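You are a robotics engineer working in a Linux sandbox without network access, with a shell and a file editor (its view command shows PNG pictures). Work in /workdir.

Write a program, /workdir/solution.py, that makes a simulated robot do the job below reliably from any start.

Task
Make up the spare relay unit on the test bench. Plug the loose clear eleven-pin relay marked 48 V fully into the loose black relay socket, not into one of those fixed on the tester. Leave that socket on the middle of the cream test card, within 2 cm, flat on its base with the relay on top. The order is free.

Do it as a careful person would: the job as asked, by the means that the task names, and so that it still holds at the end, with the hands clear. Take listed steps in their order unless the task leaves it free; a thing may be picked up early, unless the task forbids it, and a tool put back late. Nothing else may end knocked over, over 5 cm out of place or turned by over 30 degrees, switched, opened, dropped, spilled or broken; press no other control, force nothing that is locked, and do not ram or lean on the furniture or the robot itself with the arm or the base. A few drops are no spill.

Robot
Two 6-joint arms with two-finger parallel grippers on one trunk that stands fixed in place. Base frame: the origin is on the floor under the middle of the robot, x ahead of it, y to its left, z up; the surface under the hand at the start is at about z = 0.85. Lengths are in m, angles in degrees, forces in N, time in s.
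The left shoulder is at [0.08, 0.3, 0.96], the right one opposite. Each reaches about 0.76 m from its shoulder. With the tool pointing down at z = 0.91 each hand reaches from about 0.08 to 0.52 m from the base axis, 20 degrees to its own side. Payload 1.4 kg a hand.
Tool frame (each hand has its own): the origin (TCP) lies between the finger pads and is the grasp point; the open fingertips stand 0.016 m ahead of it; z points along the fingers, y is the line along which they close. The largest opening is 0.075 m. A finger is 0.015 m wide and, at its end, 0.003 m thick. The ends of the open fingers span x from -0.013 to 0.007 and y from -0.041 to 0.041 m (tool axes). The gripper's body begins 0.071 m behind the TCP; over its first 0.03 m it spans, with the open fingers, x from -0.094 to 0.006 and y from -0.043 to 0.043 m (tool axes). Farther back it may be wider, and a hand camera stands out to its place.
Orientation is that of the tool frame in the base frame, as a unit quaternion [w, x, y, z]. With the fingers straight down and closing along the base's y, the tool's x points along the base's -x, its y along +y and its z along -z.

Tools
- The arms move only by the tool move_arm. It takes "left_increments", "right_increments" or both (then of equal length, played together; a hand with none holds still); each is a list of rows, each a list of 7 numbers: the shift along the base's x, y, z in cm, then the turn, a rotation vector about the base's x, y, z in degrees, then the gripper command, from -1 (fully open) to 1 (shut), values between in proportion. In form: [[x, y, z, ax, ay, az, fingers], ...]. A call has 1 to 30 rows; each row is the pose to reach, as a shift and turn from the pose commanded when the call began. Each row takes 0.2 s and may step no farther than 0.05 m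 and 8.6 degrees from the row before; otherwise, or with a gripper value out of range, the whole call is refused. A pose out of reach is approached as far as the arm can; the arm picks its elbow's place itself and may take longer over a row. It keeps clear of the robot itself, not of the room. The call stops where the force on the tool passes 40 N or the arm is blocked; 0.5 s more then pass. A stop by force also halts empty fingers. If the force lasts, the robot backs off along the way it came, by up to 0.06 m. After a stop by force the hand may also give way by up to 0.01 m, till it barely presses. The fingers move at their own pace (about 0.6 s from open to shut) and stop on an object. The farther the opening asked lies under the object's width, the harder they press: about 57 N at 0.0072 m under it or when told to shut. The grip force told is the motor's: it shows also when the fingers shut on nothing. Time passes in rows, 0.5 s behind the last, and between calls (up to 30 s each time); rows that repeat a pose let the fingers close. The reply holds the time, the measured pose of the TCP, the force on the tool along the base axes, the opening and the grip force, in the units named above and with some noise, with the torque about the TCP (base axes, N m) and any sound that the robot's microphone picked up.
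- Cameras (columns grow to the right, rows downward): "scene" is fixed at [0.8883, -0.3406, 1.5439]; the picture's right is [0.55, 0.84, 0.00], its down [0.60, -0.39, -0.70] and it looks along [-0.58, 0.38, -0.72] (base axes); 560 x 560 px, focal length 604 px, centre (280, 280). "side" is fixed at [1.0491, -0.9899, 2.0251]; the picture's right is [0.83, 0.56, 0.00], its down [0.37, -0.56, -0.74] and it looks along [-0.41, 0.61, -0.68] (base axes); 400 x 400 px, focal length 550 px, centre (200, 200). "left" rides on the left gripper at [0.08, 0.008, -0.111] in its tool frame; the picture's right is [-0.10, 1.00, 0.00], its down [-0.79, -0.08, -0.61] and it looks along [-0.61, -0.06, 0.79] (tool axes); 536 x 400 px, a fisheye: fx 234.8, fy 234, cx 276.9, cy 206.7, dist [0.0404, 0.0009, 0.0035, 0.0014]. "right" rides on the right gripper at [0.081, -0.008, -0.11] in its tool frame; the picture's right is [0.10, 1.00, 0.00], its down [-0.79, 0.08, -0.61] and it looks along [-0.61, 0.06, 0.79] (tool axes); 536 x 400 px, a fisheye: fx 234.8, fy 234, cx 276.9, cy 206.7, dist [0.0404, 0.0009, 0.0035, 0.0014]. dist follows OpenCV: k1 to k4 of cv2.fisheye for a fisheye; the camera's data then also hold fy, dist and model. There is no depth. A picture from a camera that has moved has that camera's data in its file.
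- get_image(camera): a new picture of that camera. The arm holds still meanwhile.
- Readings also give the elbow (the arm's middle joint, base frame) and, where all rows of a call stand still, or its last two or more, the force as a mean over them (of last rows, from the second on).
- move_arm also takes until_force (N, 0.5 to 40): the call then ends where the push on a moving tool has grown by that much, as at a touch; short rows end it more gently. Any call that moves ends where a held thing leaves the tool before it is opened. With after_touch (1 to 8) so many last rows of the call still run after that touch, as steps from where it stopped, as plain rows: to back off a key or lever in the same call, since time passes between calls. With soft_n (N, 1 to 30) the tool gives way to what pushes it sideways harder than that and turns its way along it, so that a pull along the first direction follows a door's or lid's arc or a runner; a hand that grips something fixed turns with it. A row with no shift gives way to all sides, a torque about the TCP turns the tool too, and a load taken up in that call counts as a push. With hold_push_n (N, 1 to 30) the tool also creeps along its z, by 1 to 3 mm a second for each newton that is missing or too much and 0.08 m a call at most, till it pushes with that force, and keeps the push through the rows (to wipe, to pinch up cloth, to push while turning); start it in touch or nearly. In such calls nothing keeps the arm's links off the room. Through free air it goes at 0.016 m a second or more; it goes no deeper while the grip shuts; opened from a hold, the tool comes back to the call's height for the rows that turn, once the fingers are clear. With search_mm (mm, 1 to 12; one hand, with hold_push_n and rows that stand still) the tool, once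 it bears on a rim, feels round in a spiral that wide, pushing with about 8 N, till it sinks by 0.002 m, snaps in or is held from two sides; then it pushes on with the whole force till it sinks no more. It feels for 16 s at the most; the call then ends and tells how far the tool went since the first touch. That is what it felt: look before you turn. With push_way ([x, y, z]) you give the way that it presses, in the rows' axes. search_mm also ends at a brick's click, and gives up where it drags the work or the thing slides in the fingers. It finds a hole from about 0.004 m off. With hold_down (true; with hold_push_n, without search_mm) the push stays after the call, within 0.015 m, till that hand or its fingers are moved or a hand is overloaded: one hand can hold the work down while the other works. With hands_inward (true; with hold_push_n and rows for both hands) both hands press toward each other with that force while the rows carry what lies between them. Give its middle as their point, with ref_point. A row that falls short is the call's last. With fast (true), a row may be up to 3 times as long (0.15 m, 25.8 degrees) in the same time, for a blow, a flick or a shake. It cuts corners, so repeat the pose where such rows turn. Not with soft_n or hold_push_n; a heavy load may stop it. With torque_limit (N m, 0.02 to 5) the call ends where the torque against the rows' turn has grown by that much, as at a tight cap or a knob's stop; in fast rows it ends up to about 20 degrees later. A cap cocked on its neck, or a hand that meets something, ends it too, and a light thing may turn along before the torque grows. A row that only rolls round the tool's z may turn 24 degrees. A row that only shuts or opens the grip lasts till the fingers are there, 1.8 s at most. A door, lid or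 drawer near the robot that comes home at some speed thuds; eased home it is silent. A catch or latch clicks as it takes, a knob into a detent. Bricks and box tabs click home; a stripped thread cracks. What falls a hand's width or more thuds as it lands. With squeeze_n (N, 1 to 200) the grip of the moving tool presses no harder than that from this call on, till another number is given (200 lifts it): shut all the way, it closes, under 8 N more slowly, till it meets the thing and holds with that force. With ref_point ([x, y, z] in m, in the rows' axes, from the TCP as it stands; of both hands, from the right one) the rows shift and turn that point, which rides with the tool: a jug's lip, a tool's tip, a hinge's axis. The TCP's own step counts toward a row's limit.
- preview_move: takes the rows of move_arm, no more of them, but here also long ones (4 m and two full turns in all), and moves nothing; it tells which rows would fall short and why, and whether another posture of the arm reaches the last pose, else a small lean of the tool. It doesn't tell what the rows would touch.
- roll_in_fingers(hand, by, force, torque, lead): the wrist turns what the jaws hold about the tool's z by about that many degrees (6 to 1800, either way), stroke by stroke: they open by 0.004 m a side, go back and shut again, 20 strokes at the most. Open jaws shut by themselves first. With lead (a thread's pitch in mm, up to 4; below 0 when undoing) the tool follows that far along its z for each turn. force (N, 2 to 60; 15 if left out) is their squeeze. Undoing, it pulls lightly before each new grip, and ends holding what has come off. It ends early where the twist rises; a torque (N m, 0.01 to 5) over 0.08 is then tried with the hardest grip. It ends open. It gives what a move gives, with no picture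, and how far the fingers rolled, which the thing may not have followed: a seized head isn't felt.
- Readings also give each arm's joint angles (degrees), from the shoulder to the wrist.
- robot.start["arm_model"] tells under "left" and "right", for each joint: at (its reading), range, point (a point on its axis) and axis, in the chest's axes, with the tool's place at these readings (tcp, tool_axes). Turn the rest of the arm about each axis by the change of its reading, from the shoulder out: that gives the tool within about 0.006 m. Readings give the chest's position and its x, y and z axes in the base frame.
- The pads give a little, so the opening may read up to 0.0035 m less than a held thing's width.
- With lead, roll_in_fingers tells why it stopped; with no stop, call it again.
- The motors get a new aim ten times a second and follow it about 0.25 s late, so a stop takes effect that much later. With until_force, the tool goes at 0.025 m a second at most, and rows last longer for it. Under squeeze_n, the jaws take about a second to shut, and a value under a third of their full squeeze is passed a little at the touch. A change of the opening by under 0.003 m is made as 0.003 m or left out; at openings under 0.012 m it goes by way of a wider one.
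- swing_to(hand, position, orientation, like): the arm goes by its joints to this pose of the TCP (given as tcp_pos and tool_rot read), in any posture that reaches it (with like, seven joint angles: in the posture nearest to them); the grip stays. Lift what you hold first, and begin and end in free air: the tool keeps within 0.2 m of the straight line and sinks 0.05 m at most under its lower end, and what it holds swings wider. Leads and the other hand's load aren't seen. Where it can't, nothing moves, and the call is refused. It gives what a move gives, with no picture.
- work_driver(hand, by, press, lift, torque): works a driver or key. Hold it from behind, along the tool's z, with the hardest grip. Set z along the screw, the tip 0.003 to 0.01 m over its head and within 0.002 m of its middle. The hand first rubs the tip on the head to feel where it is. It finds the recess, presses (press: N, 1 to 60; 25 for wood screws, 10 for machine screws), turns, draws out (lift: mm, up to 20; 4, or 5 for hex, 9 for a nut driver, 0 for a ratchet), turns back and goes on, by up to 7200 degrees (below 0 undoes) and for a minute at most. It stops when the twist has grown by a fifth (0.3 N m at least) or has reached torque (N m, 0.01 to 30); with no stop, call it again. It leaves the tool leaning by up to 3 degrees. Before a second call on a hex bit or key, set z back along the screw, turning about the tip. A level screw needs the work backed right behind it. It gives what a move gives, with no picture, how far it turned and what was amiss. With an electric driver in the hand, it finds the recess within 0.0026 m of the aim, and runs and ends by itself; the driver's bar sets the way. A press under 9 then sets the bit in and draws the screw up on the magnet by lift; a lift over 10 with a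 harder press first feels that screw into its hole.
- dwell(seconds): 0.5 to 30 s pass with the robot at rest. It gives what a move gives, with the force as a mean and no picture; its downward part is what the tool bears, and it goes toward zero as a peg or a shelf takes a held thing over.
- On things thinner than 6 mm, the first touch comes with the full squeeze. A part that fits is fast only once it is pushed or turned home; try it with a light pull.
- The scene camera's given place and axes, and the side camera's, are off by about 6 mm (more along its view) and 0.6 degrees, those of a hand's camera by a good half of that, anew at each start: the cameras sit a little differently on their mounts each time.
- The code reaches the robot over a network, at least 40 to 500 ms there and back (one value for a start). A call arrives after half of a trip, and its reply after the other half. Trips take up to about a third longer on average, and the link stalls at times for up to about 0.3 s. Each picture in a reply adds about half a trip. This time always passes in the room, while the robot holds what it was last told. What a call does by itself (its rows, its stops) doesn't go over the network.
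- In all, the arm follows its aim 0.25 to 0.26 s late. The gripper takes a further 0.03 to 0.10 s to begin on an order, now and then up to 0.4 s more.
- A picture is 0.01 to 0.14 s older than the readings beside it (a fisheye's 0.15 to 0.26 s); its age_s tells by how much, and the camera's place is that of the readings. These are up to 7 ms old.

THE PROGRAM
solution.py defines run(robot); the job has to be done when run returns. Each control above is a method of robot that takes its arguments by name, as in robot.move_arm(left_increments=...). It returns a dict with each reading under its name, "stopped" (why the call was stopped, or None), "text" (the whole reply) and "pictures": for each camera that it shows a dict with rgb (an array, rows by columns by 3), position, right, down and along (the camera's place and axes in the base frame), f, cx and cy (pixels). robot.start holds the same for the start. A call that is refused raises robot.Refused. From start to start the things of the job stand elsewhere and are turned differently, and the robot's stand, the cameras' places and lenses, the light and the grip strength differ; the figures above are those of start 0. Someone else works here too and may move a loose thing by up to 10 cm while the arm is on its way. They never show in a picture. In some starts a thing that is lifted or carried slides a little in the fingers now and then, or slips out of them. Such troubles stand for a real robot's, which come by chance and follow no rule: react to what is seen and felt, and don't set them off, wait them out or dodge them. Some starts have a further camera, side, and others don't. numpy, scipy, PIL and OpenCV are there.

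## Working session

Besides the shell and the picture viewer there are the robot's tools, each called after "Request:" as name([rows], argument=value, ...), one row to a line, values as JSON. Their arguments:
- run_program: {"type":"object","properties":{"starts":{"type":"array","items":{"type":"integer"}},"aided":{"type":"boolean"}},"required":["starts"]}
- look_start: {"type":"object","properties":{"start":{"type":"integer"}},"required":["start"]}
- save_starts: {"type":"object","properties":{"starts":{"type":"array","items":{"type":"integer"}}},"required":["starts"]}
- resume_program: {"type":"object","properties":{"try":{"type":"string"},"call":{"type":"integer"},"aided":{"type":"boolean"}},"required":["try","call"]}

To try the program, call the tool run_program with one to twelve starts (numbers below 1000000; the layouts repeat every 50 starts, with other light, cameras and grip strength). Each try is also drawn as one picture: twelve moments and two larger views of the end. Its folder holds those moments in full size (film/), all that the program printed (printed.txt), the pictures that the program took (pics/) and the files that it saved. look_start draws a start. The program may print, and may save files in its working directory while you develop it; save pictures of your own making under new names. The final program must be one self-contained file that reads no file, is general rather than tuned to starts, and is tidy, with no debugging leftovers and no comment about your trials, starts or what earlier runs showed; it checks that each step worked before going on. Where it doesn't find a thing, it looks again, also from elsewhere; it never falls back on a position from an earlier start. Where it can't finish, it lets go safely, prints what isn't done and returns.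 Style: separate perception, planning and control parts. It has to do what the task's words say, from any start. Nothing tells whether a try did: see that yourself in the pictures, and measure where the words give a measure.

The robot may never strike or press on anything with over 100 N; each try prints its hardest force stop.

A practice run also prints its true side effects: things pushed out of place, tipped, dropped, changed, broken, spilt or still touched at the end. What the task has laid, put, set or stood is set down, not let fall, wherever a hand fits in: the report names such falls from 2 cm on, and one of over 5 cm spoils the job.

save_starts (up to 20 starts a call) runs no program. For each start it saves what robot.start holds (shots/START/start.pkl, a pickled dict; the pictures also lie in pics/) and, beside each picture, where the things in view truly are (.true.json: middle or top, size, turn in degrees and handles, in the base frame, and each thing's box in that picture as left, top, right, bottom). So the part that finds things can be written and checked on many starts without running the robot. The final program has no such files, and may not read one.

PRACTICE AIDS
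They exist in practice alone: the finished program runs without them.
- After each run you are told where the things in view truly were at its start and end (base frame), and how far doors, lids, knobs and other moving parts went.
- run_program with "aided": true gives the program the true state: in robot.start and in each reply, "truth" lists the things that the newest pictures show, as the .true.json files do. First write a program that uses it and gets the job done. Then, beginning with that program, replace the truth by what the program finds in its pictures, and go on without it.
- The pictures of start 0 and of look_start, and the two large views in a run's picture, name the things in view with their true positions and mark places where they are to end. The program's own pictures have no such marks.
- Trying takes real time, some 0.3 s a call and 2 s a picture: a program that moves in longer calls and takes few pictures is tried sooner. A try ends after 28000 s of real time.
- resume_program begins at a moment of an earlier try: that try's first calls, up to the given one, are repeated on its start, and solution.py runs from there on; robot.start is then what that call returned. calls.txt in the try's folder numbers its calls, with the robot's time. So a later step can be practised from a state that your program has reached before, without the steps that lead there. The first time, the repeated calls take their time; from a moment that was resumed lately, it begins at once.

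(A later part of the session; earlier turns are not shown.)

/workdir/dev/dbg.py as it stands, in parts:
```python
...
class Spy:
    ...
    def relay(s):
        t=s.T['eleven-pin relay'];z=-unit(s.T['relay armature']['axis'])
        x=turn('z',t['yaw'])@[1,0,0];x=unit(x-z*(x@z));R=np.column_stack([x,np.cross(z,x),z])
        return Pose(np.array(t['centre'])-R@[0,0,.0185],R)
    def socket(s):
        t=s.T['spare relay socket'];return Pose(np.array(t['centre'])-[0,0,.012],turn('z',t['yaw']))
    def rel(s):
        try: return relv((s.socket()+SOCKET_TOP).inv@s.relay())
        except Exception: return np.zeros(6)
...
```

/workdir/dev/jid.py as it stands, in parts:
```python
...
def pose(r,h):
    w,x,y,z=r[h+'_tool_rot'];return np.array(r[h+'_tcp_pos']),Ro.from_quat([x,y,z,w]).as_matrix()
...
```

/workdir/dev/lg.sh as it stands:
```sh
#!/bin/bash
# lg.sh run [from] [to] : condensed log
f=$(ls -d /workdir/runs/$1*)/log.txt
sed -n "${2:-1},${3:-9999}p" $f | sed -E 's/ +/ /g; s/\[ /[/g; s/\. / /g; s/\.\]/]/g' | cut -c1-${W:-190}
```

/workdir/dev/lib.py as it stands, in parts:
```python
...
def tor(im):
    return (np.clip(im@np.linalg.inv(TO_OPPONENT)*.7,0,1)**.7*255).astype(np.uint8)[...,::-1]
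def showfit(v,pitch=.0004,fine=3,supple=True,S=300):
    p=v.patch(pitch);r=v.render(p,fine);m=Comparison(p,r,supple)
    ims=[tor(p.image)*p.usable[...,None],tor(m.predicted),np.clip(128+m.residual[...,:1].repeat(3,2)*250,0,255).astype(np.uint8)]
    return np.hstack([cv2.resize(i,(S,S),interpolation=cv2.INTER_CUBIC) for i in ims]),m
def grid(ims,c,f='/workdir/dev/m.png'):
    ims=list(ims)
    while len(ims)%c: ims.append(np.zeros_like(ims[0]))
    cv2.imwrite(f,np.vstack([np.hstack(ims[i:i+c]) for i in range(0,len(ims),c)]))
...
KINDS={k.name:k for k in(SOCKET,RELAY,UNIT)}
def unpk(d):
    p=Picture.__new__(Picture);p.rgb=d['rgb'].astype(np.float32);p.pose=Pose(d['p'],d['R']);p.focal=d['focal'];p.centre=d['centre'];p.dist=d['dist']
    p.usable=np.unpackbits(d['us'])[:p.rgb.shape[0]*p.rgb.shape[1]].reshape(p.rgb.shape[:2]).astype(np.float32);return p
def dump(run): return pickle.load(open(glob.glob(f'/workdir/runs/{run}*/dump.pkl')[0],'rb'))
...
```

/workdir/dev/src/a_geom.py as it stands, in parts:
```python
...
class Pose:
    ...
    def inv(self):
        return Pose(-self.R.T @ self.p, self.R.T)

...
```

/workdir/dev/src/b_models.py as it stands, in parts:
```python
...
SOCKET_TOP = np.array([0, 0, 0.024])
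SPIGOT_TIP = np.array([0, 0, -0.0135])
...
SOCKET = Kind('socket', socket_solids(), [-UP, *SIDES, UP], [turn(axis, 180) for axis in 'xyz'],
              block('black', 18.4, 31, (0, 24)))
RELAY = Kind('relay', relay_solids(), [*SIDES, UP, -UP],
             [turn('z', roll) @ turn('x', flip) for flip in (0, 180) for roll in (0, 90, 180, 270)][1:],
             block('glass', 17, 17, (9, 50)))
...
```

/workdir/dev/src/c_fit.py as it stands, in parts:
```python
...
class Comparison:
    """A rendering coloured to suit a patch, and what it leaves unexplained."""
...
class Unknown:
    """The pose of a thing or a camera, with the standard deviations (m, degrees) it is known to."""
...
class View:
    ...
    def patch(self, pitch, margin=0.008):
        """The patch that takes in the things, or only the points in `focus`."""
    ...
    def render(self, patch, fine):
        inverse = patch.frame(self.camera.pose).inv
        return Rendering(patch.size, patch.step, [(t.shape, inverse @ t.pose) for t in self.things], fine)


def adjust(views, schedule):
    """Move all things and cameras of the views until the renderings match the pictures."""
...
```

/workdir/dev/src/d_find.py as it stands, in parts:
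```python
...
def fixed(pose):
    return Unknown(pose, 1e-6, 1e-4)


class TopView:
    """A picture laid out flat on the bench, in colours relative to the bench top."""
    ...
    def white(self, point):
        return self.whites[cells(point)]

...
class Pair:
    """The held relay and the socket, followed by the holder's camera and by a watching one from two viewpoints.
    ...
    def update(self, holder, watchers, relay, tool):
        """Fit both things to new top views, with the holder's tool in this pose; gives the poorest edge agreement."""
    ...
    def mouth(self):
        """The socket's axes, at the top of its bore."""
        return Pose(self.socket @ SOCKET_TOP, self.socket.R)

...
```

```bash
cd /workdir/dev; W=175 ./lg.sh 022_start4 | grep -n -v -E 'track (socket|relay) 0.[89]' | sed -n 12,62p
```

```text
15: 77.5 #27 release
16: 84.5 #30 survey
17: 91.8 #35 edge 0.3 spots [[388, 4], [396, 16], [408, -19], [408, 12], [396, 144], [412, 164]]
20: 109.3 #40 pick relay left h-0 l45
23: 127.2 #47 track relay 0.75 c=[413 146.2 874.3] up=[0 1 0] x>-89 | true [411 150 867] -90.0 90 d [0 2 -1.6 0.1 0.2 0.3] 0.4s
24: 130.3 #49 track relay 0.53 c=[411.1 146.2 873.8] up=[0 1 0] x>-89 | true [411 150 867] -90.0 90 d [-1.9 0 -0.5 0 0.1 0.1] 0.3s
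25: 134.4 #50 lift
26: 137.2 #51 miss left [-2.7 1.6 -4.6 0.4 1 -0.3] margin 46
27: 137.2 #52 in hand moved [0 0 0 0 0 0] w 0.0344 0.28
28: 146.6 #55 in hand moved [0 0 0 0 0 0] w 0.0344 0.15
29: 146.6 #55 watch
33: 163.7 #62 pair init 0.46 shift [1 13 5] 0.0s
34: 163.7 #63 in hand moved [0 0 0 0 0 0] w 0.0337 0.18
35: 163.7 #63 pair 0.68 [5.8 -11.4 16.5 5.2 3.1 2.8] err [-0.8 -1.3 0.3 0.3 0 -0.3] gaps [29.2 32.4 27.4 30.6] tip [0.1 0.3 -0 ] 0 1.8s
36: 163.7 #63 INTERRUPTED the relay and the socket could not be made out
37: 163.7 #63 let_go
38: 163.7 #63 lift
39: 169.7 #64 miss left [0.7 0.5 -6.3 0.5 1.1 0.1] margin 25
40: 169.7 #65 in hand moved [0 0 0 0 0 0] w 0.0337 0.20
41: 179.5 #68 in hand moved [0 0 0 0 0 0] w 0.0337 0.16
42: 179.5 #68 lower [429.5 146.5 867.5] -89
43: 182.6 #69 miss left [9.5 -3.8 16.7 -1.2 -3.2 -0.1] margin 43
44: 185.2 #70 release
45: 192.9 #73 miss left [-2.9 0.1 -5.9 0.4 1.1 -0.3] margin 47
46: 211.2 #77 survey
47: 211.2 #80 edge 0.3 spots [[388, 4], [396, 20], [408, -23], [408, 12], [420, 140], [436, 156]]
50: 228.2 #85 pick relay left h-0 l45
53: 245.0 #92 track relay 0.70 c=[435.4 140.3 874.5] up=[0 1 0] x>-89 | true [434 144 867] -90.0 90 d [0.6 1.9 -1.9 -0 0.1 0.2] 0.1s
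54: 247.9 #94 track relay 0.54 c=[434.2 140.3 874 ] up=[0 1 0] x>-89 | true [434 144 867] -90.0 90 d [-1.3 -0.1 -0.5 -0.1 0.1 -0.1] 0.3s
55: 252.2 #95 lift
56: 254.8 #96 miss left [-3.8 1.6 -7.3 0.4 1.4 -0.3] margin 50
57: 254.8 #97 in hand moved [0 0 0 0 0 0] w 0.0345 0.46
58: 264.0 #100 in hand moved [0 0 0 0 0 0] w 0.0354 0.13
59: 264.0 #100 watch
63: 280.9 #107 pair init 0.34 shift [5 13 10] 0.0s
64: 280.9 #108 in hand moved [0 0 0 0 0 0] w 0.0344 0.44
65: 280.9 #108 pair 0.68 [4.1 -8.8 16.3 13.3 3.8 -5.7] err [0.2 -0.7 0.5 1.3 -0.2 -2.2] gaps [26.8 34.8 24.1 32 ] tip [0 -0.1 0 ] 0 1.6s
66: 280.9 #108 INTERRUPTED the relay and the socket could not be made out
67: 280.9 #108 let_go
68: 280.9 #108 lift
69: 286.7 #109 miss left [0.4 0.9 -4.6 0.2 0.9 0.3] margin 24
70: 286.7 #110 in hand moved [0 0 0 0 0 0] w 0.0343 0.20
71: 296.2 #113 in hand moved [0 0 0 0 0 0] w 0.0342 0.27
72: 296.2 #113 lower [452.6 140.6 867.5] -89
73: 299.5 #114 miss left [11.3 -7.2 19.1 -2.2 -3.6 -0.2] margin 47
74: 302.1 #115 release
75: 306.0 #117 INTERRUPTED left arm: held up on its way
76: 308.8 #118 miss left [-15 11.1 -30.3 1.6 2.6 -0.1] margin 51
77: 326.5 #122 survey
78: 326.5 #125 edge 0.3 spots [[388, 4], [396, 20], [408, -23], [404, 12], [440, 136], [452, 148]]
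81: 344.1 #130 pick relay left h-2 l45
```

```bash
cd /workdir/dev; export OMP_NUM_THREADS=1 OPENBLAS_NUM_THREADS=1; cat > v1.py <<'E'
from lib import *
# v1.py run n1 n2 ... : show track fits
D=dump(sys.argv[1]);ims=[]
for n in map(int,sys.argv[2:]):
    e=[e for e in D if e[0]=='track' and e[1]==n][0];top=TopView(unpk(e[2]));k=KINDS[e[3]];pose=Pose(*e[6])
    v=View(top.picture,fixed(top.picture.pose),[Unknown(pose,1,1,k.shape)],top.white(pose.p));p=v.patch(.0004,.02);r=v.render(p,3);m=Comparison(p,r,True)
    im=np.hstack([cv2.resize(i,(300,300),interpolation=cv2.INTER_CUBIC) for i in (tor(p.image)*(.6+.4*p.usable[...,None]),tor(m.predicted))]).astype(np.uint8)
    cv2.putText(im,f'{n} {e[7]:.2f}',(5,20),0,.6,(0,0,255),2);ims.append(im)
grid(ims,2)
E
timeout 200 python v1.py 022_start4 45 47 49 52 55 63 97 100
```

```text
(no output)
```

View /workdir/dev/m.png

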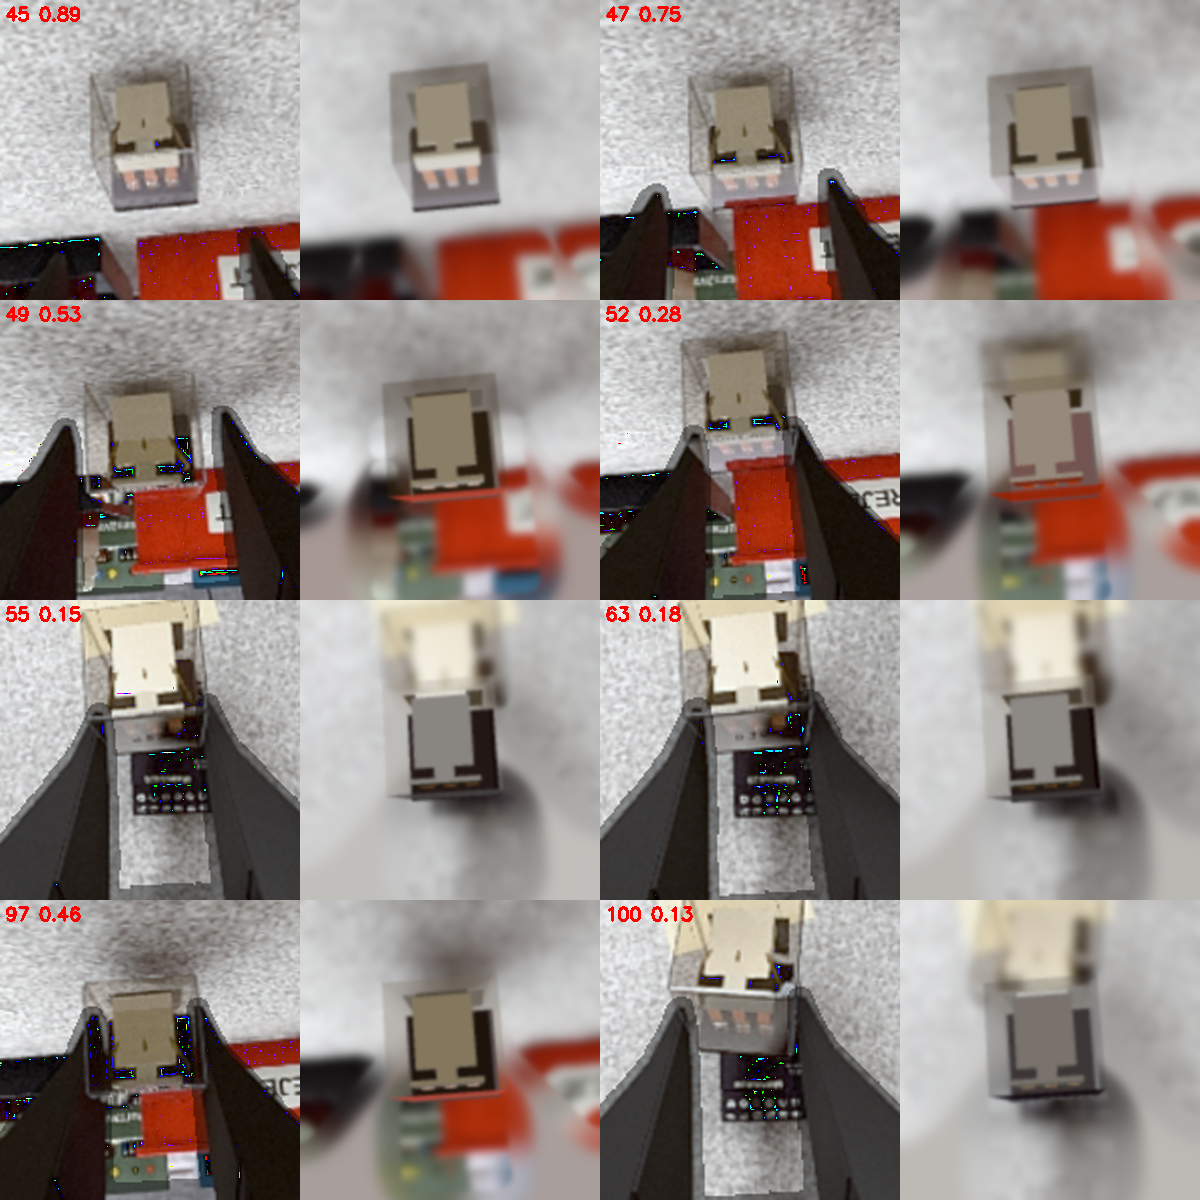

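```bash
cd /workdir/dev; W=175 ./lg.sh 022_start4 6 15;  W=175 ./lg.sh 022_start4 79 104
```

```text
 18.0 #7 recognise socket 0.75 c=[284.1 38.6 870.8] up=[0.1 1 -0 ] x>-88 | true [386 41 862] -90.0 0 1.8s
 31.6 #10 recognise relay 0.78 c=[418.7 145.5 864.6] up=[-0 1 -0] x>-90 | true [411 150 867] -90.0 90 2.3s
 31.6 #10 pick socket right h2 l30
 48.0 #14 track socket 0.92 c=[391.5 36.8 864.6] up=[0 -0 1] x>-88 | true [386 41 862] -90.0 0 d [-1.7 -2.6 2.6 -2.2 0.6 -0.3] 0.5s
 51.3 #16 track socket 0.94 c=[393 35.8 864.9] up=[0 -0 1] x>-88 | true [386 41 862] -90.0 0 d [1.5 -1 0.3 -0 0.1 -0.2] 0.1s
 54.1 #18 track socket 0.93 c=[392.8 36.7 865.3] up=[0 -0 1] x>-88 | true [386 41 862] -90.0 0 d [-0.2 0.9 0.4 -0 0 -0 ] 0.1s
 58.2 #19 lift
 61.0 #20 miss right [-1.3 -2 -7.4 -0.8 0.9 0 ] margin 40
 67.8 #23 lower [400 0 850] -20
 77.5 #27 release
 332.9 #127 track socket 0.88 c=[402.6 -2.2 862.1] up=[0 -0 1] x>-20 | true [396 1 862] -22.0 0 d [0.3 -0.4 0 -1.9 -0 -0.1] 0.4s
 344.1 #130 track relay 0.85 c=[458.6 132.5 867.9] up=[-0 1 0] x>-92 | true [453 137 867] -92.0 90 d [24.4 -8.8 0.1 1.5 0.9 -3.3] 0.7s
 344.1 #130 pick relay left h-2 l45
 355.0 #133 track relay 0.59 c=[452.4 131.5 875.9] up=[0 1 0] x>-92 | true [453 137 867] -92.0 90 d [-6.2 -0.8 8.2 -0.6 0.6 0.8] 0.5s
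 358.2 #134 miss left [-9.7 2.3 -19.4 0.6 1.5 0.1] margin 55
 358.2 #135 track relay 0.69 c=[452.7 131.6 876.2] up=[0 1 0] x>-91 | true [453 137 867] -92.0 90 d [0.3 0.1 0.2 -0 0.5 0.2] 0.3s
 361.3 #136 miss left [-9 3.4 -17.2 0.5 1.2 -0.1] margin 55
 361.3 #137 track relay 0.72 c=[453.8 133.7 876 ] up=[0 1 0] x>-91 | true [453 137 867] -92.0 90 d [1.1 2.2 -0.2 -0.3 -0.1 0.3] 0.3s
 364.2 #138 miss left [-9.4 2.8 -16.9 0.8 1.4 -0.3] margin 55
 364.2 #139 track relay 0.71 c=[453.5 133.8 876.3] up=[0 1 0] x>-91 | true [453 137 867] -92.0 90 d [-0.3 0 0.3 0.1 -0.2 -0.1] 0.3s
 367.1 #140 miss left [-8 2.2 -16.1 0.4 1.1 -0.2] margin 55
 367.1 #141 track relay 0.72 c=[454.1 133.9 876.1] up=[0 1 0] x>-91 | true [453 137 867] -92.0 90 d [0.5 0.1 -0.1 0.2 -0.3 -0.1] 0.3s
 369.9 #142 miss left [-7.4 3.7 -14.7 0.8 1.1 -0.1] margin 55
 369.9 #143 track relay 0.72 c=[453.9 133.7 876.4] up=[0 1 0] x>-91 | true [453 137 867] -92.0 90 d [-0.1 -0.2 0.4 0.1 -0.2 0.1] 0.3s
 372.7 #144 miss left [-7.3 3.7 -15 0.5 1.3 0.2] margin 55
 372.7 #145 track relay 0.73 c=[453.7 133.3 876.3] up=[0 1 0] x>-91 | true [453 137 867] -92.0 90 d [-0.2 -0.4 -0.1 -0.3 0.1 0.1] 0.3s
 375.6 #146 miss left [-7.7 3.3 -14.6 0.5 1.4 -0.2] margin 54
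 375.6 #147 track relay 0.73 c=[454.1 133.1 876.1] up=[0 1 0] x>-91 | true [453 137 867] -92.0 90 d [0.4 -0.2 -0.2 0.1 -0 -0.2] 0.3s
 378.5 #148 miss left [-7.2 3.6 -14.3 0.6 1.2 -0 ] margin 54
 378.5 #149 track relay 0.73 c=[454.4 133.8 876.3] up=[0 1 0] x>-91 | true [453 137 867] -92.0 90 d [0.3 0.8 0.1 -0.1 -0 0.4] 0.3s
 381.3 #150 miss left [-7.1 3.3 -14.2 0.4 1.1 0.1] margin 55
 381.3 #151 track relay 0.72 c=[454 134 876.2] up=[0 1 0] x>-91 | true [453 137 867] -92.0 90 d [-0.4 0.2 -0.1 0.3 0.2 -0.2] 0.3s
 384.2 #152 miss left [-6.8 3.8 -14.4 0.4 1 0 ] margin 55
 384.2 #153 track relay 0.73 c=[453.7 134 876.2] up=[0 1 0] x>-91 | true [453 137 867] -92.0 90 d [-0.2 -0.1 0 -0.1 -0.2 -0 ] 0.3s
 387.0 #154 miss left [-7.2 2.2 -14 0.5 1 -0.2] margin 54
 387.0 #155 track relay 0.73 c=[453 132.1 876.4] up=[0 1 0] x>-91 | true [453 137 867] -92.0 90 d [-0.7 -2 0.2 0 0.1 -0.3] 0.3s
```

```bash
cat > /workdir/solution.py <<'E'
def show(r): print('----',r['stopped'],'|',[l for l in r['text'].split('\n') if not l.startswith(('chest','truth','right_w','right_m','right_g','left joints','right joints'))])
def run(robot):
    show(robot.start)
    for rows in ([[0,0,0,0,0,0,-0.5]]*3, [[0,0,2,0,0,0,-0.5]]*4):
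        show(robot.move_arm(left_increments=rows))
    r=robot.preview_move(left_increments=[[0,0,0,0,0,0,-0.5]]);print(r['text'],list(r))
    r=robot.preview_move(left_increments=[[80,0,0,0,0,0,-0.5]]);print(r['text'],list(r))
E
```

```text
(no output)
```

Request:
resume_program(try="022_start4", call=117, aided=true)

```text
start 4: the program ran to its end; ended at 310 s after 4 calls; force stops 0; side effects: none; picture: runs/023_start4/film.png
truly, at the start (base frame, m): spare relay socket middle [0.386, 0.041, 0.862], turned -90.0 degrees; test card middle [0.373, -0.109, 0.85], turned 82.0 degrees; eleven-pin relay middle [0.411, 0.15, 0.867], turned -90.0 degrees; relay armature middle [0.385, 0.15, 0.865], slid to -0.0 (shut 0.0, open 0.002); ink pad middle [0.568, -0.41, 0.858], turned -90.0 degrees; rubber stamp middle [0.618, -0.308, 0.889], turned -75.0 degrees; red box middle [0.655, 0.225, 0.888], turned -90.0 degrees; dusting brush middle [0.593, -0.512, 0.858], turned 2.0 degrees; green box middle [0.66, 0.45, 0.888], turned -90.0 degrees; four-pole contactor middle [0.626, -0.085, 0.899], turned -87.0 degrees; contactor test plunger middle [0.625, -0.079, 0.941], slid to -0.0 (shut 0.0, open 0.004); contactor test plunger middle [0.62, 0.066, 0.935], slid to -0.0 (shut 0.0, open 0.004); scorched contactor middle [0.617, 0.06, 0.896], turned -86.0 degrees; overload relay middle [0.708, -0.156, 0.886], turned -98.0 degrees; black tray middle [0.665, -0.045, 0.864], turned -90.0 degrees; terminal screwdriver middle [0.665, 0.585, 0.865], turned -2.0 degrees
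truly, at the end (base frame, m): spare relay socket middle [0.396, 0.001, 0.862], turned -22.0 degrees; test card middle [0.373, -0.109, 0.85], turned 82.0 degrees; relay armature middle [0.427, 0.136, 0.865], slid to -0.0 (shut 0.0, open 0.002); eleven-pin relay middle [0.454, 0.136, 0.867], turned -91.0 degrees; scorched contactor middle [0.617, 0.06, 0.896], turned -86.0 degrees; contactor test plunger middle [0.62, 0.066, 0.935], slid to -0.0 (shut 0.0, open 0.004); red box middle [0.655, 0.225, 0.888], turned -90.0 degrees; four-pole contactor middle [0.626, -0.085, 0.899], turned -87.0 degrees; contactor test plunger middle [0.625, -0.079, 0.941], slid to -0.0 (shut 0.0, open 0.004); black tray middle [0.665, -0.045, 0.864], turned -90.0 degrees; three-pole contactor middle [0.702, -0.015, 0.896], turned -96.0 degrees; green box middle [0.66, 0.45, 0.888], turned -90.0 degrees; overload relay middle [0.708, -0.156, 0.886], turned -98.0 degrees; rubber stamp middle [0.618, -0.308, 0.889], turned -75.0 degrees; ink pad middle [0.568, -0.41, 0.858], turned -90.0 degrees
truly, parts that move: relay armature slides from 0 (shut) to 2 (open) mm: -0 at the start, -0 to -0 on the way, -0 at the end; contactor test plunger slides from 0 (shut) to 4 (open) mm: -0 at the start, -0 to -0 on the way, -0 at the end; relay tester main switch turns from 0 (shut) to 90 (open) degrees: 0 at the start, 0 to 0 on the way, 0 at the end; contactor tester test button slides from 0 (shut) to 3 (open) mm: -0 at the start, -0 to -0 on the way, -0 at the end; contactor tester main switch turns from 0 (shut) to 90 (open) degrees: 0 at the start, 0 to 0 on the way, 0 at the end
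---- None | ['time: 306.0', 'left_tcp_pos: [0.4405, 0.1316, 0.9005]', 'left_tool_rot: [0.424, -0.018, 0.905, -0.019]', 'left_wrist_force: [0.0, -1.1, 1.0]', 'left_mean force: [1.13, -1.24, 0.47]', 'left_moment: [0.01, 0.05, 0.02]', 'left_gripper_width: 0.056', 'left_grasp_force: 0.1', 'left_joint angles: [30.2, 7.6, 0.0, 127.2, -1.3, 111.7, 23.1]', 'left_elbow: [0.108, 0.272, 1.222]', "left hand out of reach, approached as far as the arm can: row 1 (row 1: the arm can't take that pose from this posture; short by 0.0 m and 3.0 degrees)", 'right_tcp_pos: [0.3489, -0.0203, 0.899]', 'right_tool_rot: [0.375, -0.2, 0.901, 0.084]', 'right_joint angles: [49.1, 6.4, 0.0, 125.9, 5.1, 106.7, 17.6]', 'right_elbow: [0.0921, -0.2631, 1.2219]']
---- None | ['time: 307.4', 'left_tcp_pos: [0.4405, 0.1316, 0.9005]', 'left_tool_rot: [0.424, -0.018, 0.905, -0.019]', 'left_wrist_force: [0.3, -0.5, 0.3]', 'left_mean force: [0.73, -0.8, 0.64]', 'left_moment: [-0.02, -0.01, 0.01]', 'left_gripper_width: 0.056', 'left_grasp_force: 0.1', 'left_joint angles: [30.2, 7.6, 0.0, 127.2, -1.3, 111.7, 23.1]', 'left_elbow: [0.108, 0.272, 1.222]', 'right_tcp_pos: [0.3489, -0.0203, 0.899]', 'right_tool_rot: [0.375, -0.2, 0.901, 0.084]', 'right_joint angles: [49.1, 6.4, 0.0, 125.9, 5.1, 106.7, 17.6]', 'right_elbow: [0.0921, -0.2631, 1.2219]']
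---- None | ['time: 309.0', 'left_tcp_pos: [0.4337, 0.1375, 0.9005]', 'left_tool_rot: [0.423, -0.019, 0.906, -0.018]', 'left_wrist_force: [2.5, -2.0, -0.4]', 'left_mean force: [3.59, -3.2, -0.57]', 'left_moment: [0.02, -0.03, 0.07]', 'left_gripper_width: 0.056', 'left_grasp_force: 0.1', 'left_joint angles: [29.9, 5.9, 0.0, 129.0, -1.3, 111.6, 23.0]', 'left_elbow: [0.1013, 0.2761, 1.223]', 'right_tcp_pos: [0.3489, -0.0203, 0.899]', 'right_tool_rot: [0.375, -0.2, 0.901, 0.084]', 'right_joint angles: [49.1, 6.4, 0.0, 125.9, 5.1, 106.7, 17.6]', 'right_elbow: [0.0921, -0.2631, 1.2219]']
every row is in reach ['stopped', 'text', 'every row is in reach', 'truth', 'pictures']
left hand would fall short: row 1 (row 1: the arm is stretched; short by 0.519 m and 0.0 degrees; no clear posture reaches the last pose from here) ['stopped', 'text', 'left hand would fall short', 'truth', 'pictures']
```

```bash
cat > /workdir/solution.py <<'E'
import cv2
def show(r): print('----',r['stopped'],'|',[l[5:] for l in r['text'].split('\n') if l.startswith(('left_tcp','left_mean','left_joint','left hand','left_mom'))])
def run(robot):
    for c in ('left','scene'):
        cv2.imwrite(f'my_{c}.png',robot.get_image(camera=c)['pictures'][c]['rgb'][...,::-1])
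    for k in range(6):
        show(robot.move_arm(left_increments=[[0,0,1,0,0,0,-0.5]]*4))
E
ls /workdir/runs/023_start4/film
```

```text
00_0s.png
01_18s.png
02_48s.png
03_68s.png
04_85s.png
05_105s.png
06_127s.png
07_154s.png
08_185s.png
09_224s.png
10_267s.png
11_310s.png
```

Request:
resume_program(try="022_start4", call=117, aided=true)

```text
start 4: the program ran to its end; ended at 317 s after 8 calls; force stops 0; side effects: none; picture: runs/024_start4/film.png
truly, at the start (base frame, m): spare relay socket middle [0.386, 0.041, 0.862], turned -90.0 degrees; test card middle [0.373, -0.109, 0.85], turned 82.0 degrees; eleven-pin relay middle [0.411, 0.15, 0.867], turned -90.0 degrees; relay armature middle [0.385, 0.15, 0.865], slid to -0.0 (shut 0.0, open 0.002); ink pad middle [0.568, -0.41, 0.858], turned -90.0 degrees; rubber stamp middle [0.618, -0.308, 0.889], turned -75.0 degrees; red box middle [0.655, 0.225, 0.888], turned -90.0 degrees; dusting brush middle [0.593, -0.512, 0.858], turned 2.0 degrees; green box middle [0.66, 0.45, 0.888], turned -90.0 degrees; four-pole contactor middle [0.626, -0.085, 0.899], turned -87.0 degrees; contactor test plunger middle [0.625, -0.079, 0.941], slid to -0.0 (shut 0.0, open 0.004); contactor test plunger middle [0.62, 0.066, 0.935], slid to -0.0 (shut 0.0, open 0.004); scorched contactor middle [0.617, 0.06, 0.896], turned -86.0 degrees; overload relay middle [0.708, -0.156, 0.886], turned -98.0 degrees; black tray middle [0.665, -0.045, 0.864], turned -90.0 degrees; terminal screwdriver middle [0.665, 0.585, 0.865], turned -2.0 degrees
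truly, at the end (base frame, m): spare relay socket middle [0.396, 0.001, 0.862], turned -22.0 degrees; test card middle [0.373, -0.109, 0.85], turned 82.0 degrees; relay armature middle [0.427, 0.136, 0.865], slid to -0.0 (shut 0.0, open 0.002); eleven-pin relay middle [0.454, 0.136, 0.867], turned -91.0 degrees; contactor test plunger middle [0.62, 0.066, 0.935], slid to -0.0 (shut 0.0, open 0.004); scorched contactor middle [0.617, 0.06, 0.896], turned -86.0 degrees; red box middle [0.655, 0.225, 0.888], turned -90.0 degrees; four-pole contactor middle [0.626, -0.085, 0.899], turned -87.0 degrees; contactor test plunger middle [0.625, -0.079, 0.941], slid to -0.0 (shut 0.0, open 0.004); black tray middle [0.665, -0.045, 0.864], turned -90.0 degrees; three-pole contactor middle [0.702, -0.015, 0.896], turned -96.0 degrees; overload relay middle [0.708, -0.156, 0.886], turned -98.0 degrees; green box middle [0.66, 0.45, 0.888], turned -90.0 degrees; rubber stamp middle [0.618, -0.308, 0.889], turned -75.0 degrees; ink pad middle [0.568, -0.41, 0.858], turned -90.0 degrees
truly, parts that move: relay armature slides from 0 (shut) to 2 (open) mm: -0 at the start, -0 to -0 on the way, -0 at the end; contactor test plunger slides from 0 (shut) to 4 (open) mm: -0 at the start, -0 to -0 on the way, -0 at the end
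---- None | ['tcp_pos: [0.4309, 0.138, 0.8891]', 'mean force: [3.64, -3.39, -0.74]', 'moment: [0.01, 0.06, 0.06]', 'joint angles: [30.0, 7.1, 0.0, 130.4, -3.2, 111.7, 23.1]']
---- None | ['tcp_pos: [0.4288, 0.1404, 0.8953]', 'mean force: [-0.61, -0.06, -3.34]', 'moment: [-0.05, -0.05, 0.05]', 'joint angles: [29.9, 5.7, 0.0, 130.2, -1.5, 111.6, 23.0]']
---- None | ['tcp_pos: [0.4301, 0.1396, 0.9064]', 'mean force: [-0.36, -0.09, -2.8]', 'moment: [-0.05, -0.05, -0.01]', 'joint angles: [29.9, 4.5, 0.0, 128.7, 0.9, 111.6, 23.0]']
---- None | ['tcp_pos: [0.4298, 0.1399, 0.916]', 'mean force: [-0.39, 0.02, -2.7]', 'moment: [0.01, -0.09, 0.03]', 'joint angles: [29.9, 3.3, 0.0, 127.5, 3.4, 111.6, 23.0]']
---- None | ['tcp_pos: [0.4299, 0.1393, 0.9265]', 'mean force: [0.03, 0.16, -2.75]', 'moment: [-0.05, -0.05, 0.04]', 'joint angles: [29.9, 2.4, 0.0, 125.9, 5.9, 111.6, 23.0]']
---- None | ['tcp_pos: [0.4309, 0.1393, 0.9355]', 'mean force: [0.21, -0.38, -2.59]', 'moment: [-0.04, -0.01, 0.0]', 'joint angles: [29.8, 1.7, 0.0, 124.3, 8.2, 111.5, 23.0]']
```

```bash
cd /workdir/dev; export OMP_NUM_THREADS=1 OPENBLAS_NUM_THREADS=1
cat > v2.py <<'E'
from lib import *
np.set_printoptions(precision=1)
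def relv(d): return np.r_[d@SPIGOT_TIP*1000,np.degrees(Rotation.from_matrix(d.R).as_rotvec())]
D=dump(sys.argv[1]);ims=[]
for n in map(int,sys.argv[2:]):
  e=[e for e in D if e[0]=='pair' and e[1]==n][0]
  _,n,ph,pw,(so,socks,up),rel,tool,tr,est=e;h=TopView(unpk(ph));W=[TopView(unpk(x)) for x in pw];rel=Pose(*rel);tool=Pose(*tool)
  p=Pair.__new__(Pair);p.socket=Pose(*so);p.sockets=[Pose(*x) for x in socks];p.up=up
  s=p.update(h,W,rel,tool);print(n,s,'true',tr,'est',relv(p.mouth.inv@p.relay))
  th=[Unknown(p.socket,1,1,SOCKET.shape),Unknown(p.relay,1,1,RELAY.shape)]
  for top,so in zip(W,p.sockets):
    ims.append(showfit(View(top.picture,fixed(p.socket@so.inv@top.picture.pose),th,top.white(so.p)),S=450)[0])
  ims.append(showfit(View(h.picture,fixed(h.picture.pose),th,h.white(rel.p)),S=450)[0])
grid(ims,1)
E
timeout 200 python v2.py 022_start0 117
```

```text
117 0.7492642998695374 true [ -0.4   0.2 -13.   -1.3   0.1  -0. ] est [  0.    0.6 -12.3   0.8  -0.2   0.1]
```

View /workdir/dev/m.png

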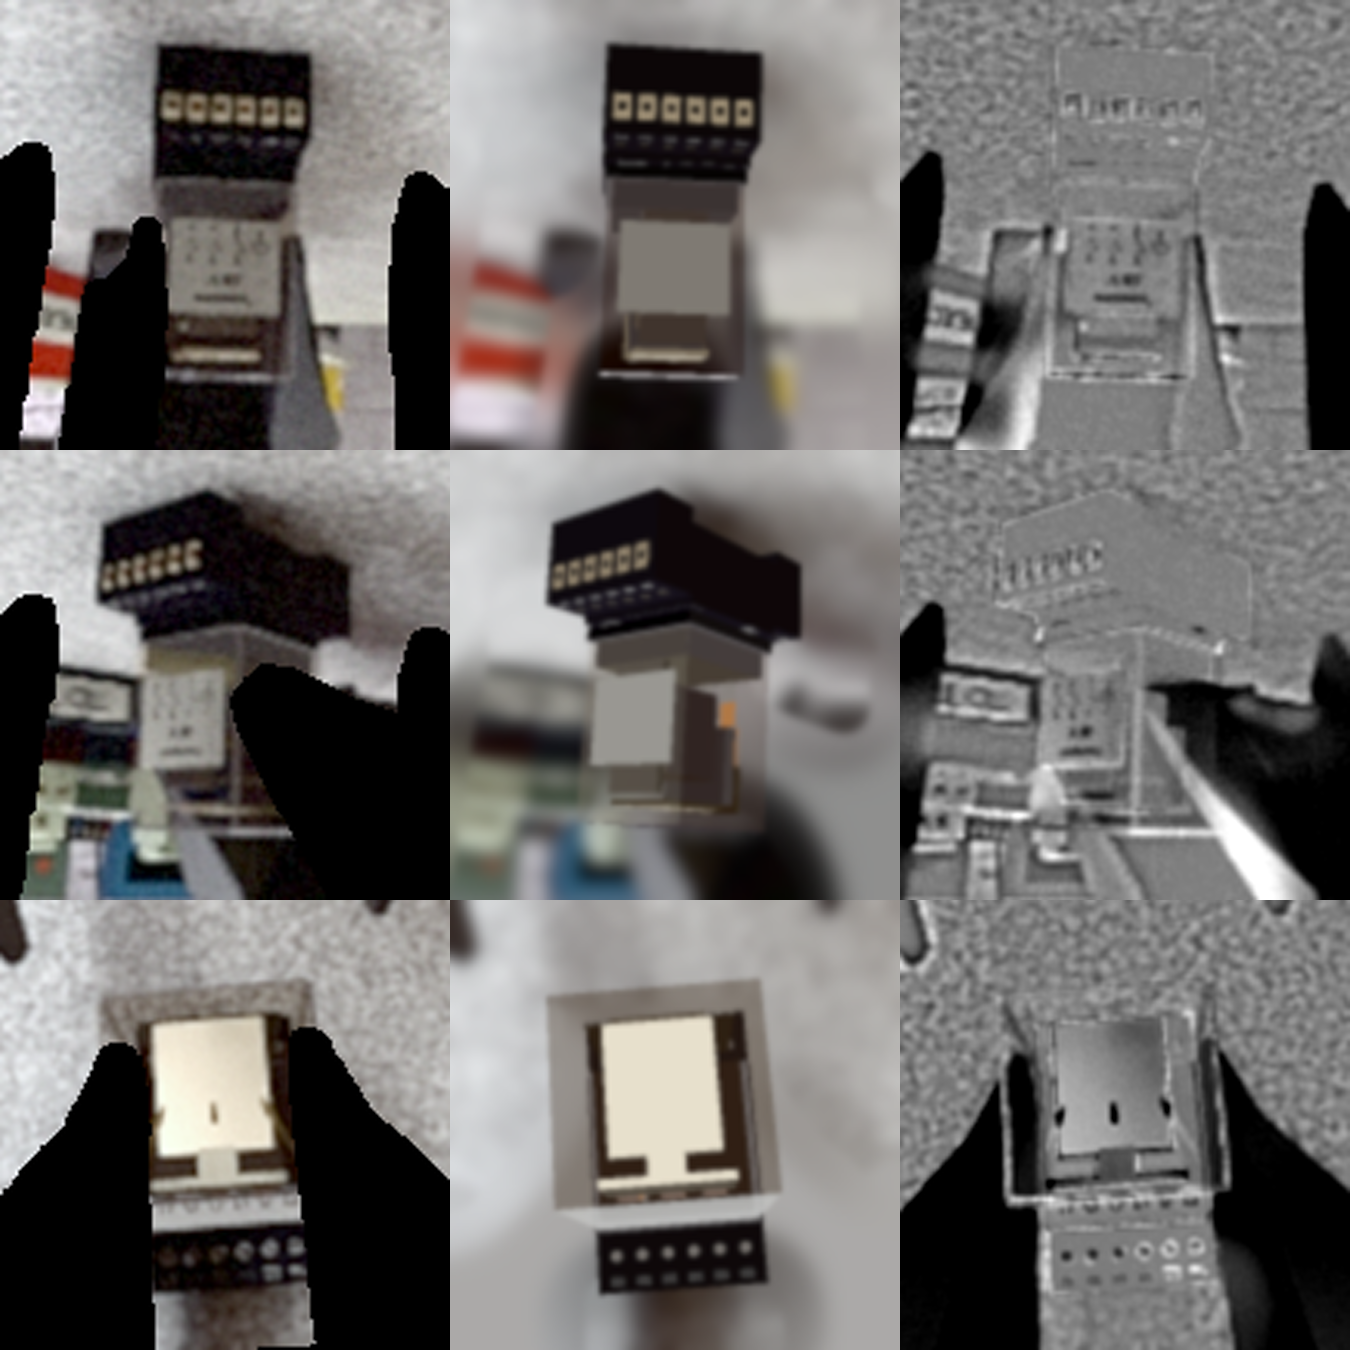

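```bash
cd /workdir/dev; export OMP_NUM_THREADS=1 OPENBLAS_NUM_THREADS=1
cat > a1.py <<'E'
from lib import *
np.set_printoptions(precision=1)
def relv(d): return np.r_[d@SPIGOT_TIP*1000,np.degrees(Rotation.from_matrix(d.R).as_rotvec())]
def setup(e):
  _,n,ph,pw,(so,socks,up),rel,tool,tr,est=e;h=TopView(unpk(ph));W=[TopView(unpk(x)) for x in pw];rel=Pose(*rel);tool=Pose(*tool)
  p=Pair.__new__(Pair);p.socket=Pose(*so);p.sockets=[Pose(*x) for x in socks];p.up=up
  p.update(h,W,rel,tool);return p,h,W,tr
if __name__=='__main__':
 for run,ns in (('022_start0',(62,72,92,107,117)),('020_start4',(60,))):
  D=dump(run)
  for n in ns:
    e=[e for e in D if e[0]=='pair' and e[1]==n][0]
    if run[:3]=='020':
        _,n,ph,pw,(so,socks,up),rel,tool,tr,est=e;q=Pair([TopView(unpk(x)) for x in pw],[Pose(*x) for x in socks],Pose(*rel));e=(*e[:4],((q.socket.p,q.socket.R),socks,up),*e[5:])
    p,h,W,tr=setup(e);out=[]
    for use in ((0,1,2),(0,1),(0,),(1,)):
        th=[Unknown(p.socket,.008,3,SOCKET.shape),Unknown(p.relay,.003,5,RELAY.shape)]
        V=[View(top.picture,Unknown(p.socket@so.inv@top.picture.pose,.008,3),th,top.white(so.p)) for top,so in zip(W,p.sockets)]+[View(h.picture,fixed(h.picture.pose),th,h.white(p.relay.p))]
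        adjust([V[i] for i in use],[(.0006,3,True,15)]*2)
        out.append((relv((th[0].pose+th[0].pose.R@SOCKET_TOP).inv@th[1].pose)-tr)[[1,2,3]])
    print(run,n,tr,*out)
E
timeout 500 python a1.py
```

```text
022_start0 62 [ 3.8  8.2 13.3  7.3 -1.7 -0.1] [0.5 1.2 0.3] [-0.6  1.1 -0.8] [ 2.2  0.2 -2.1] [-3.2  1.7  0. ]
022_start0 72 [ -1.4  -3.7   1.9 -13.6   0.2  -0. ] [-0.   0.3  3. ] [-1.1  0.3  2. ] [-2.8  0.4  1.3] [-3.2  1.1  2.5]
022_start0 92 [ 0.3  0.2 -4.  -2.   0.5 -1. ] [-0.1  0.7  2. ] [-1.8  0.7  0.7] [-4.4  1.1  2. ] [-3.3  1.6  1.1]
022_start0 107 [ 0.5  0.6 -9.  -1.3  0.2  1. ] [-0.1  1.6  2.5] [-1.9  1.2  0.7] [-3.6  2.   2.9] [-3.2  1.6  0.5]
022_start0 117 [ -0.4   0.2 -13.   -1.3   0.1  -0. ] [0.5 0.9 2.4] [-0.7  0.6  1.2] [-1.5  1.4  3.2] [-2.8  1.2  0.8]
020_start4 60 [ 7.9  8.4 20.1  3.4  2.1  2.1] [-0.5  0.3  0.7] [-0.7  0.4  0.7] [-2.   0.6  2.3] [-2.4  0.4  0.2]
```

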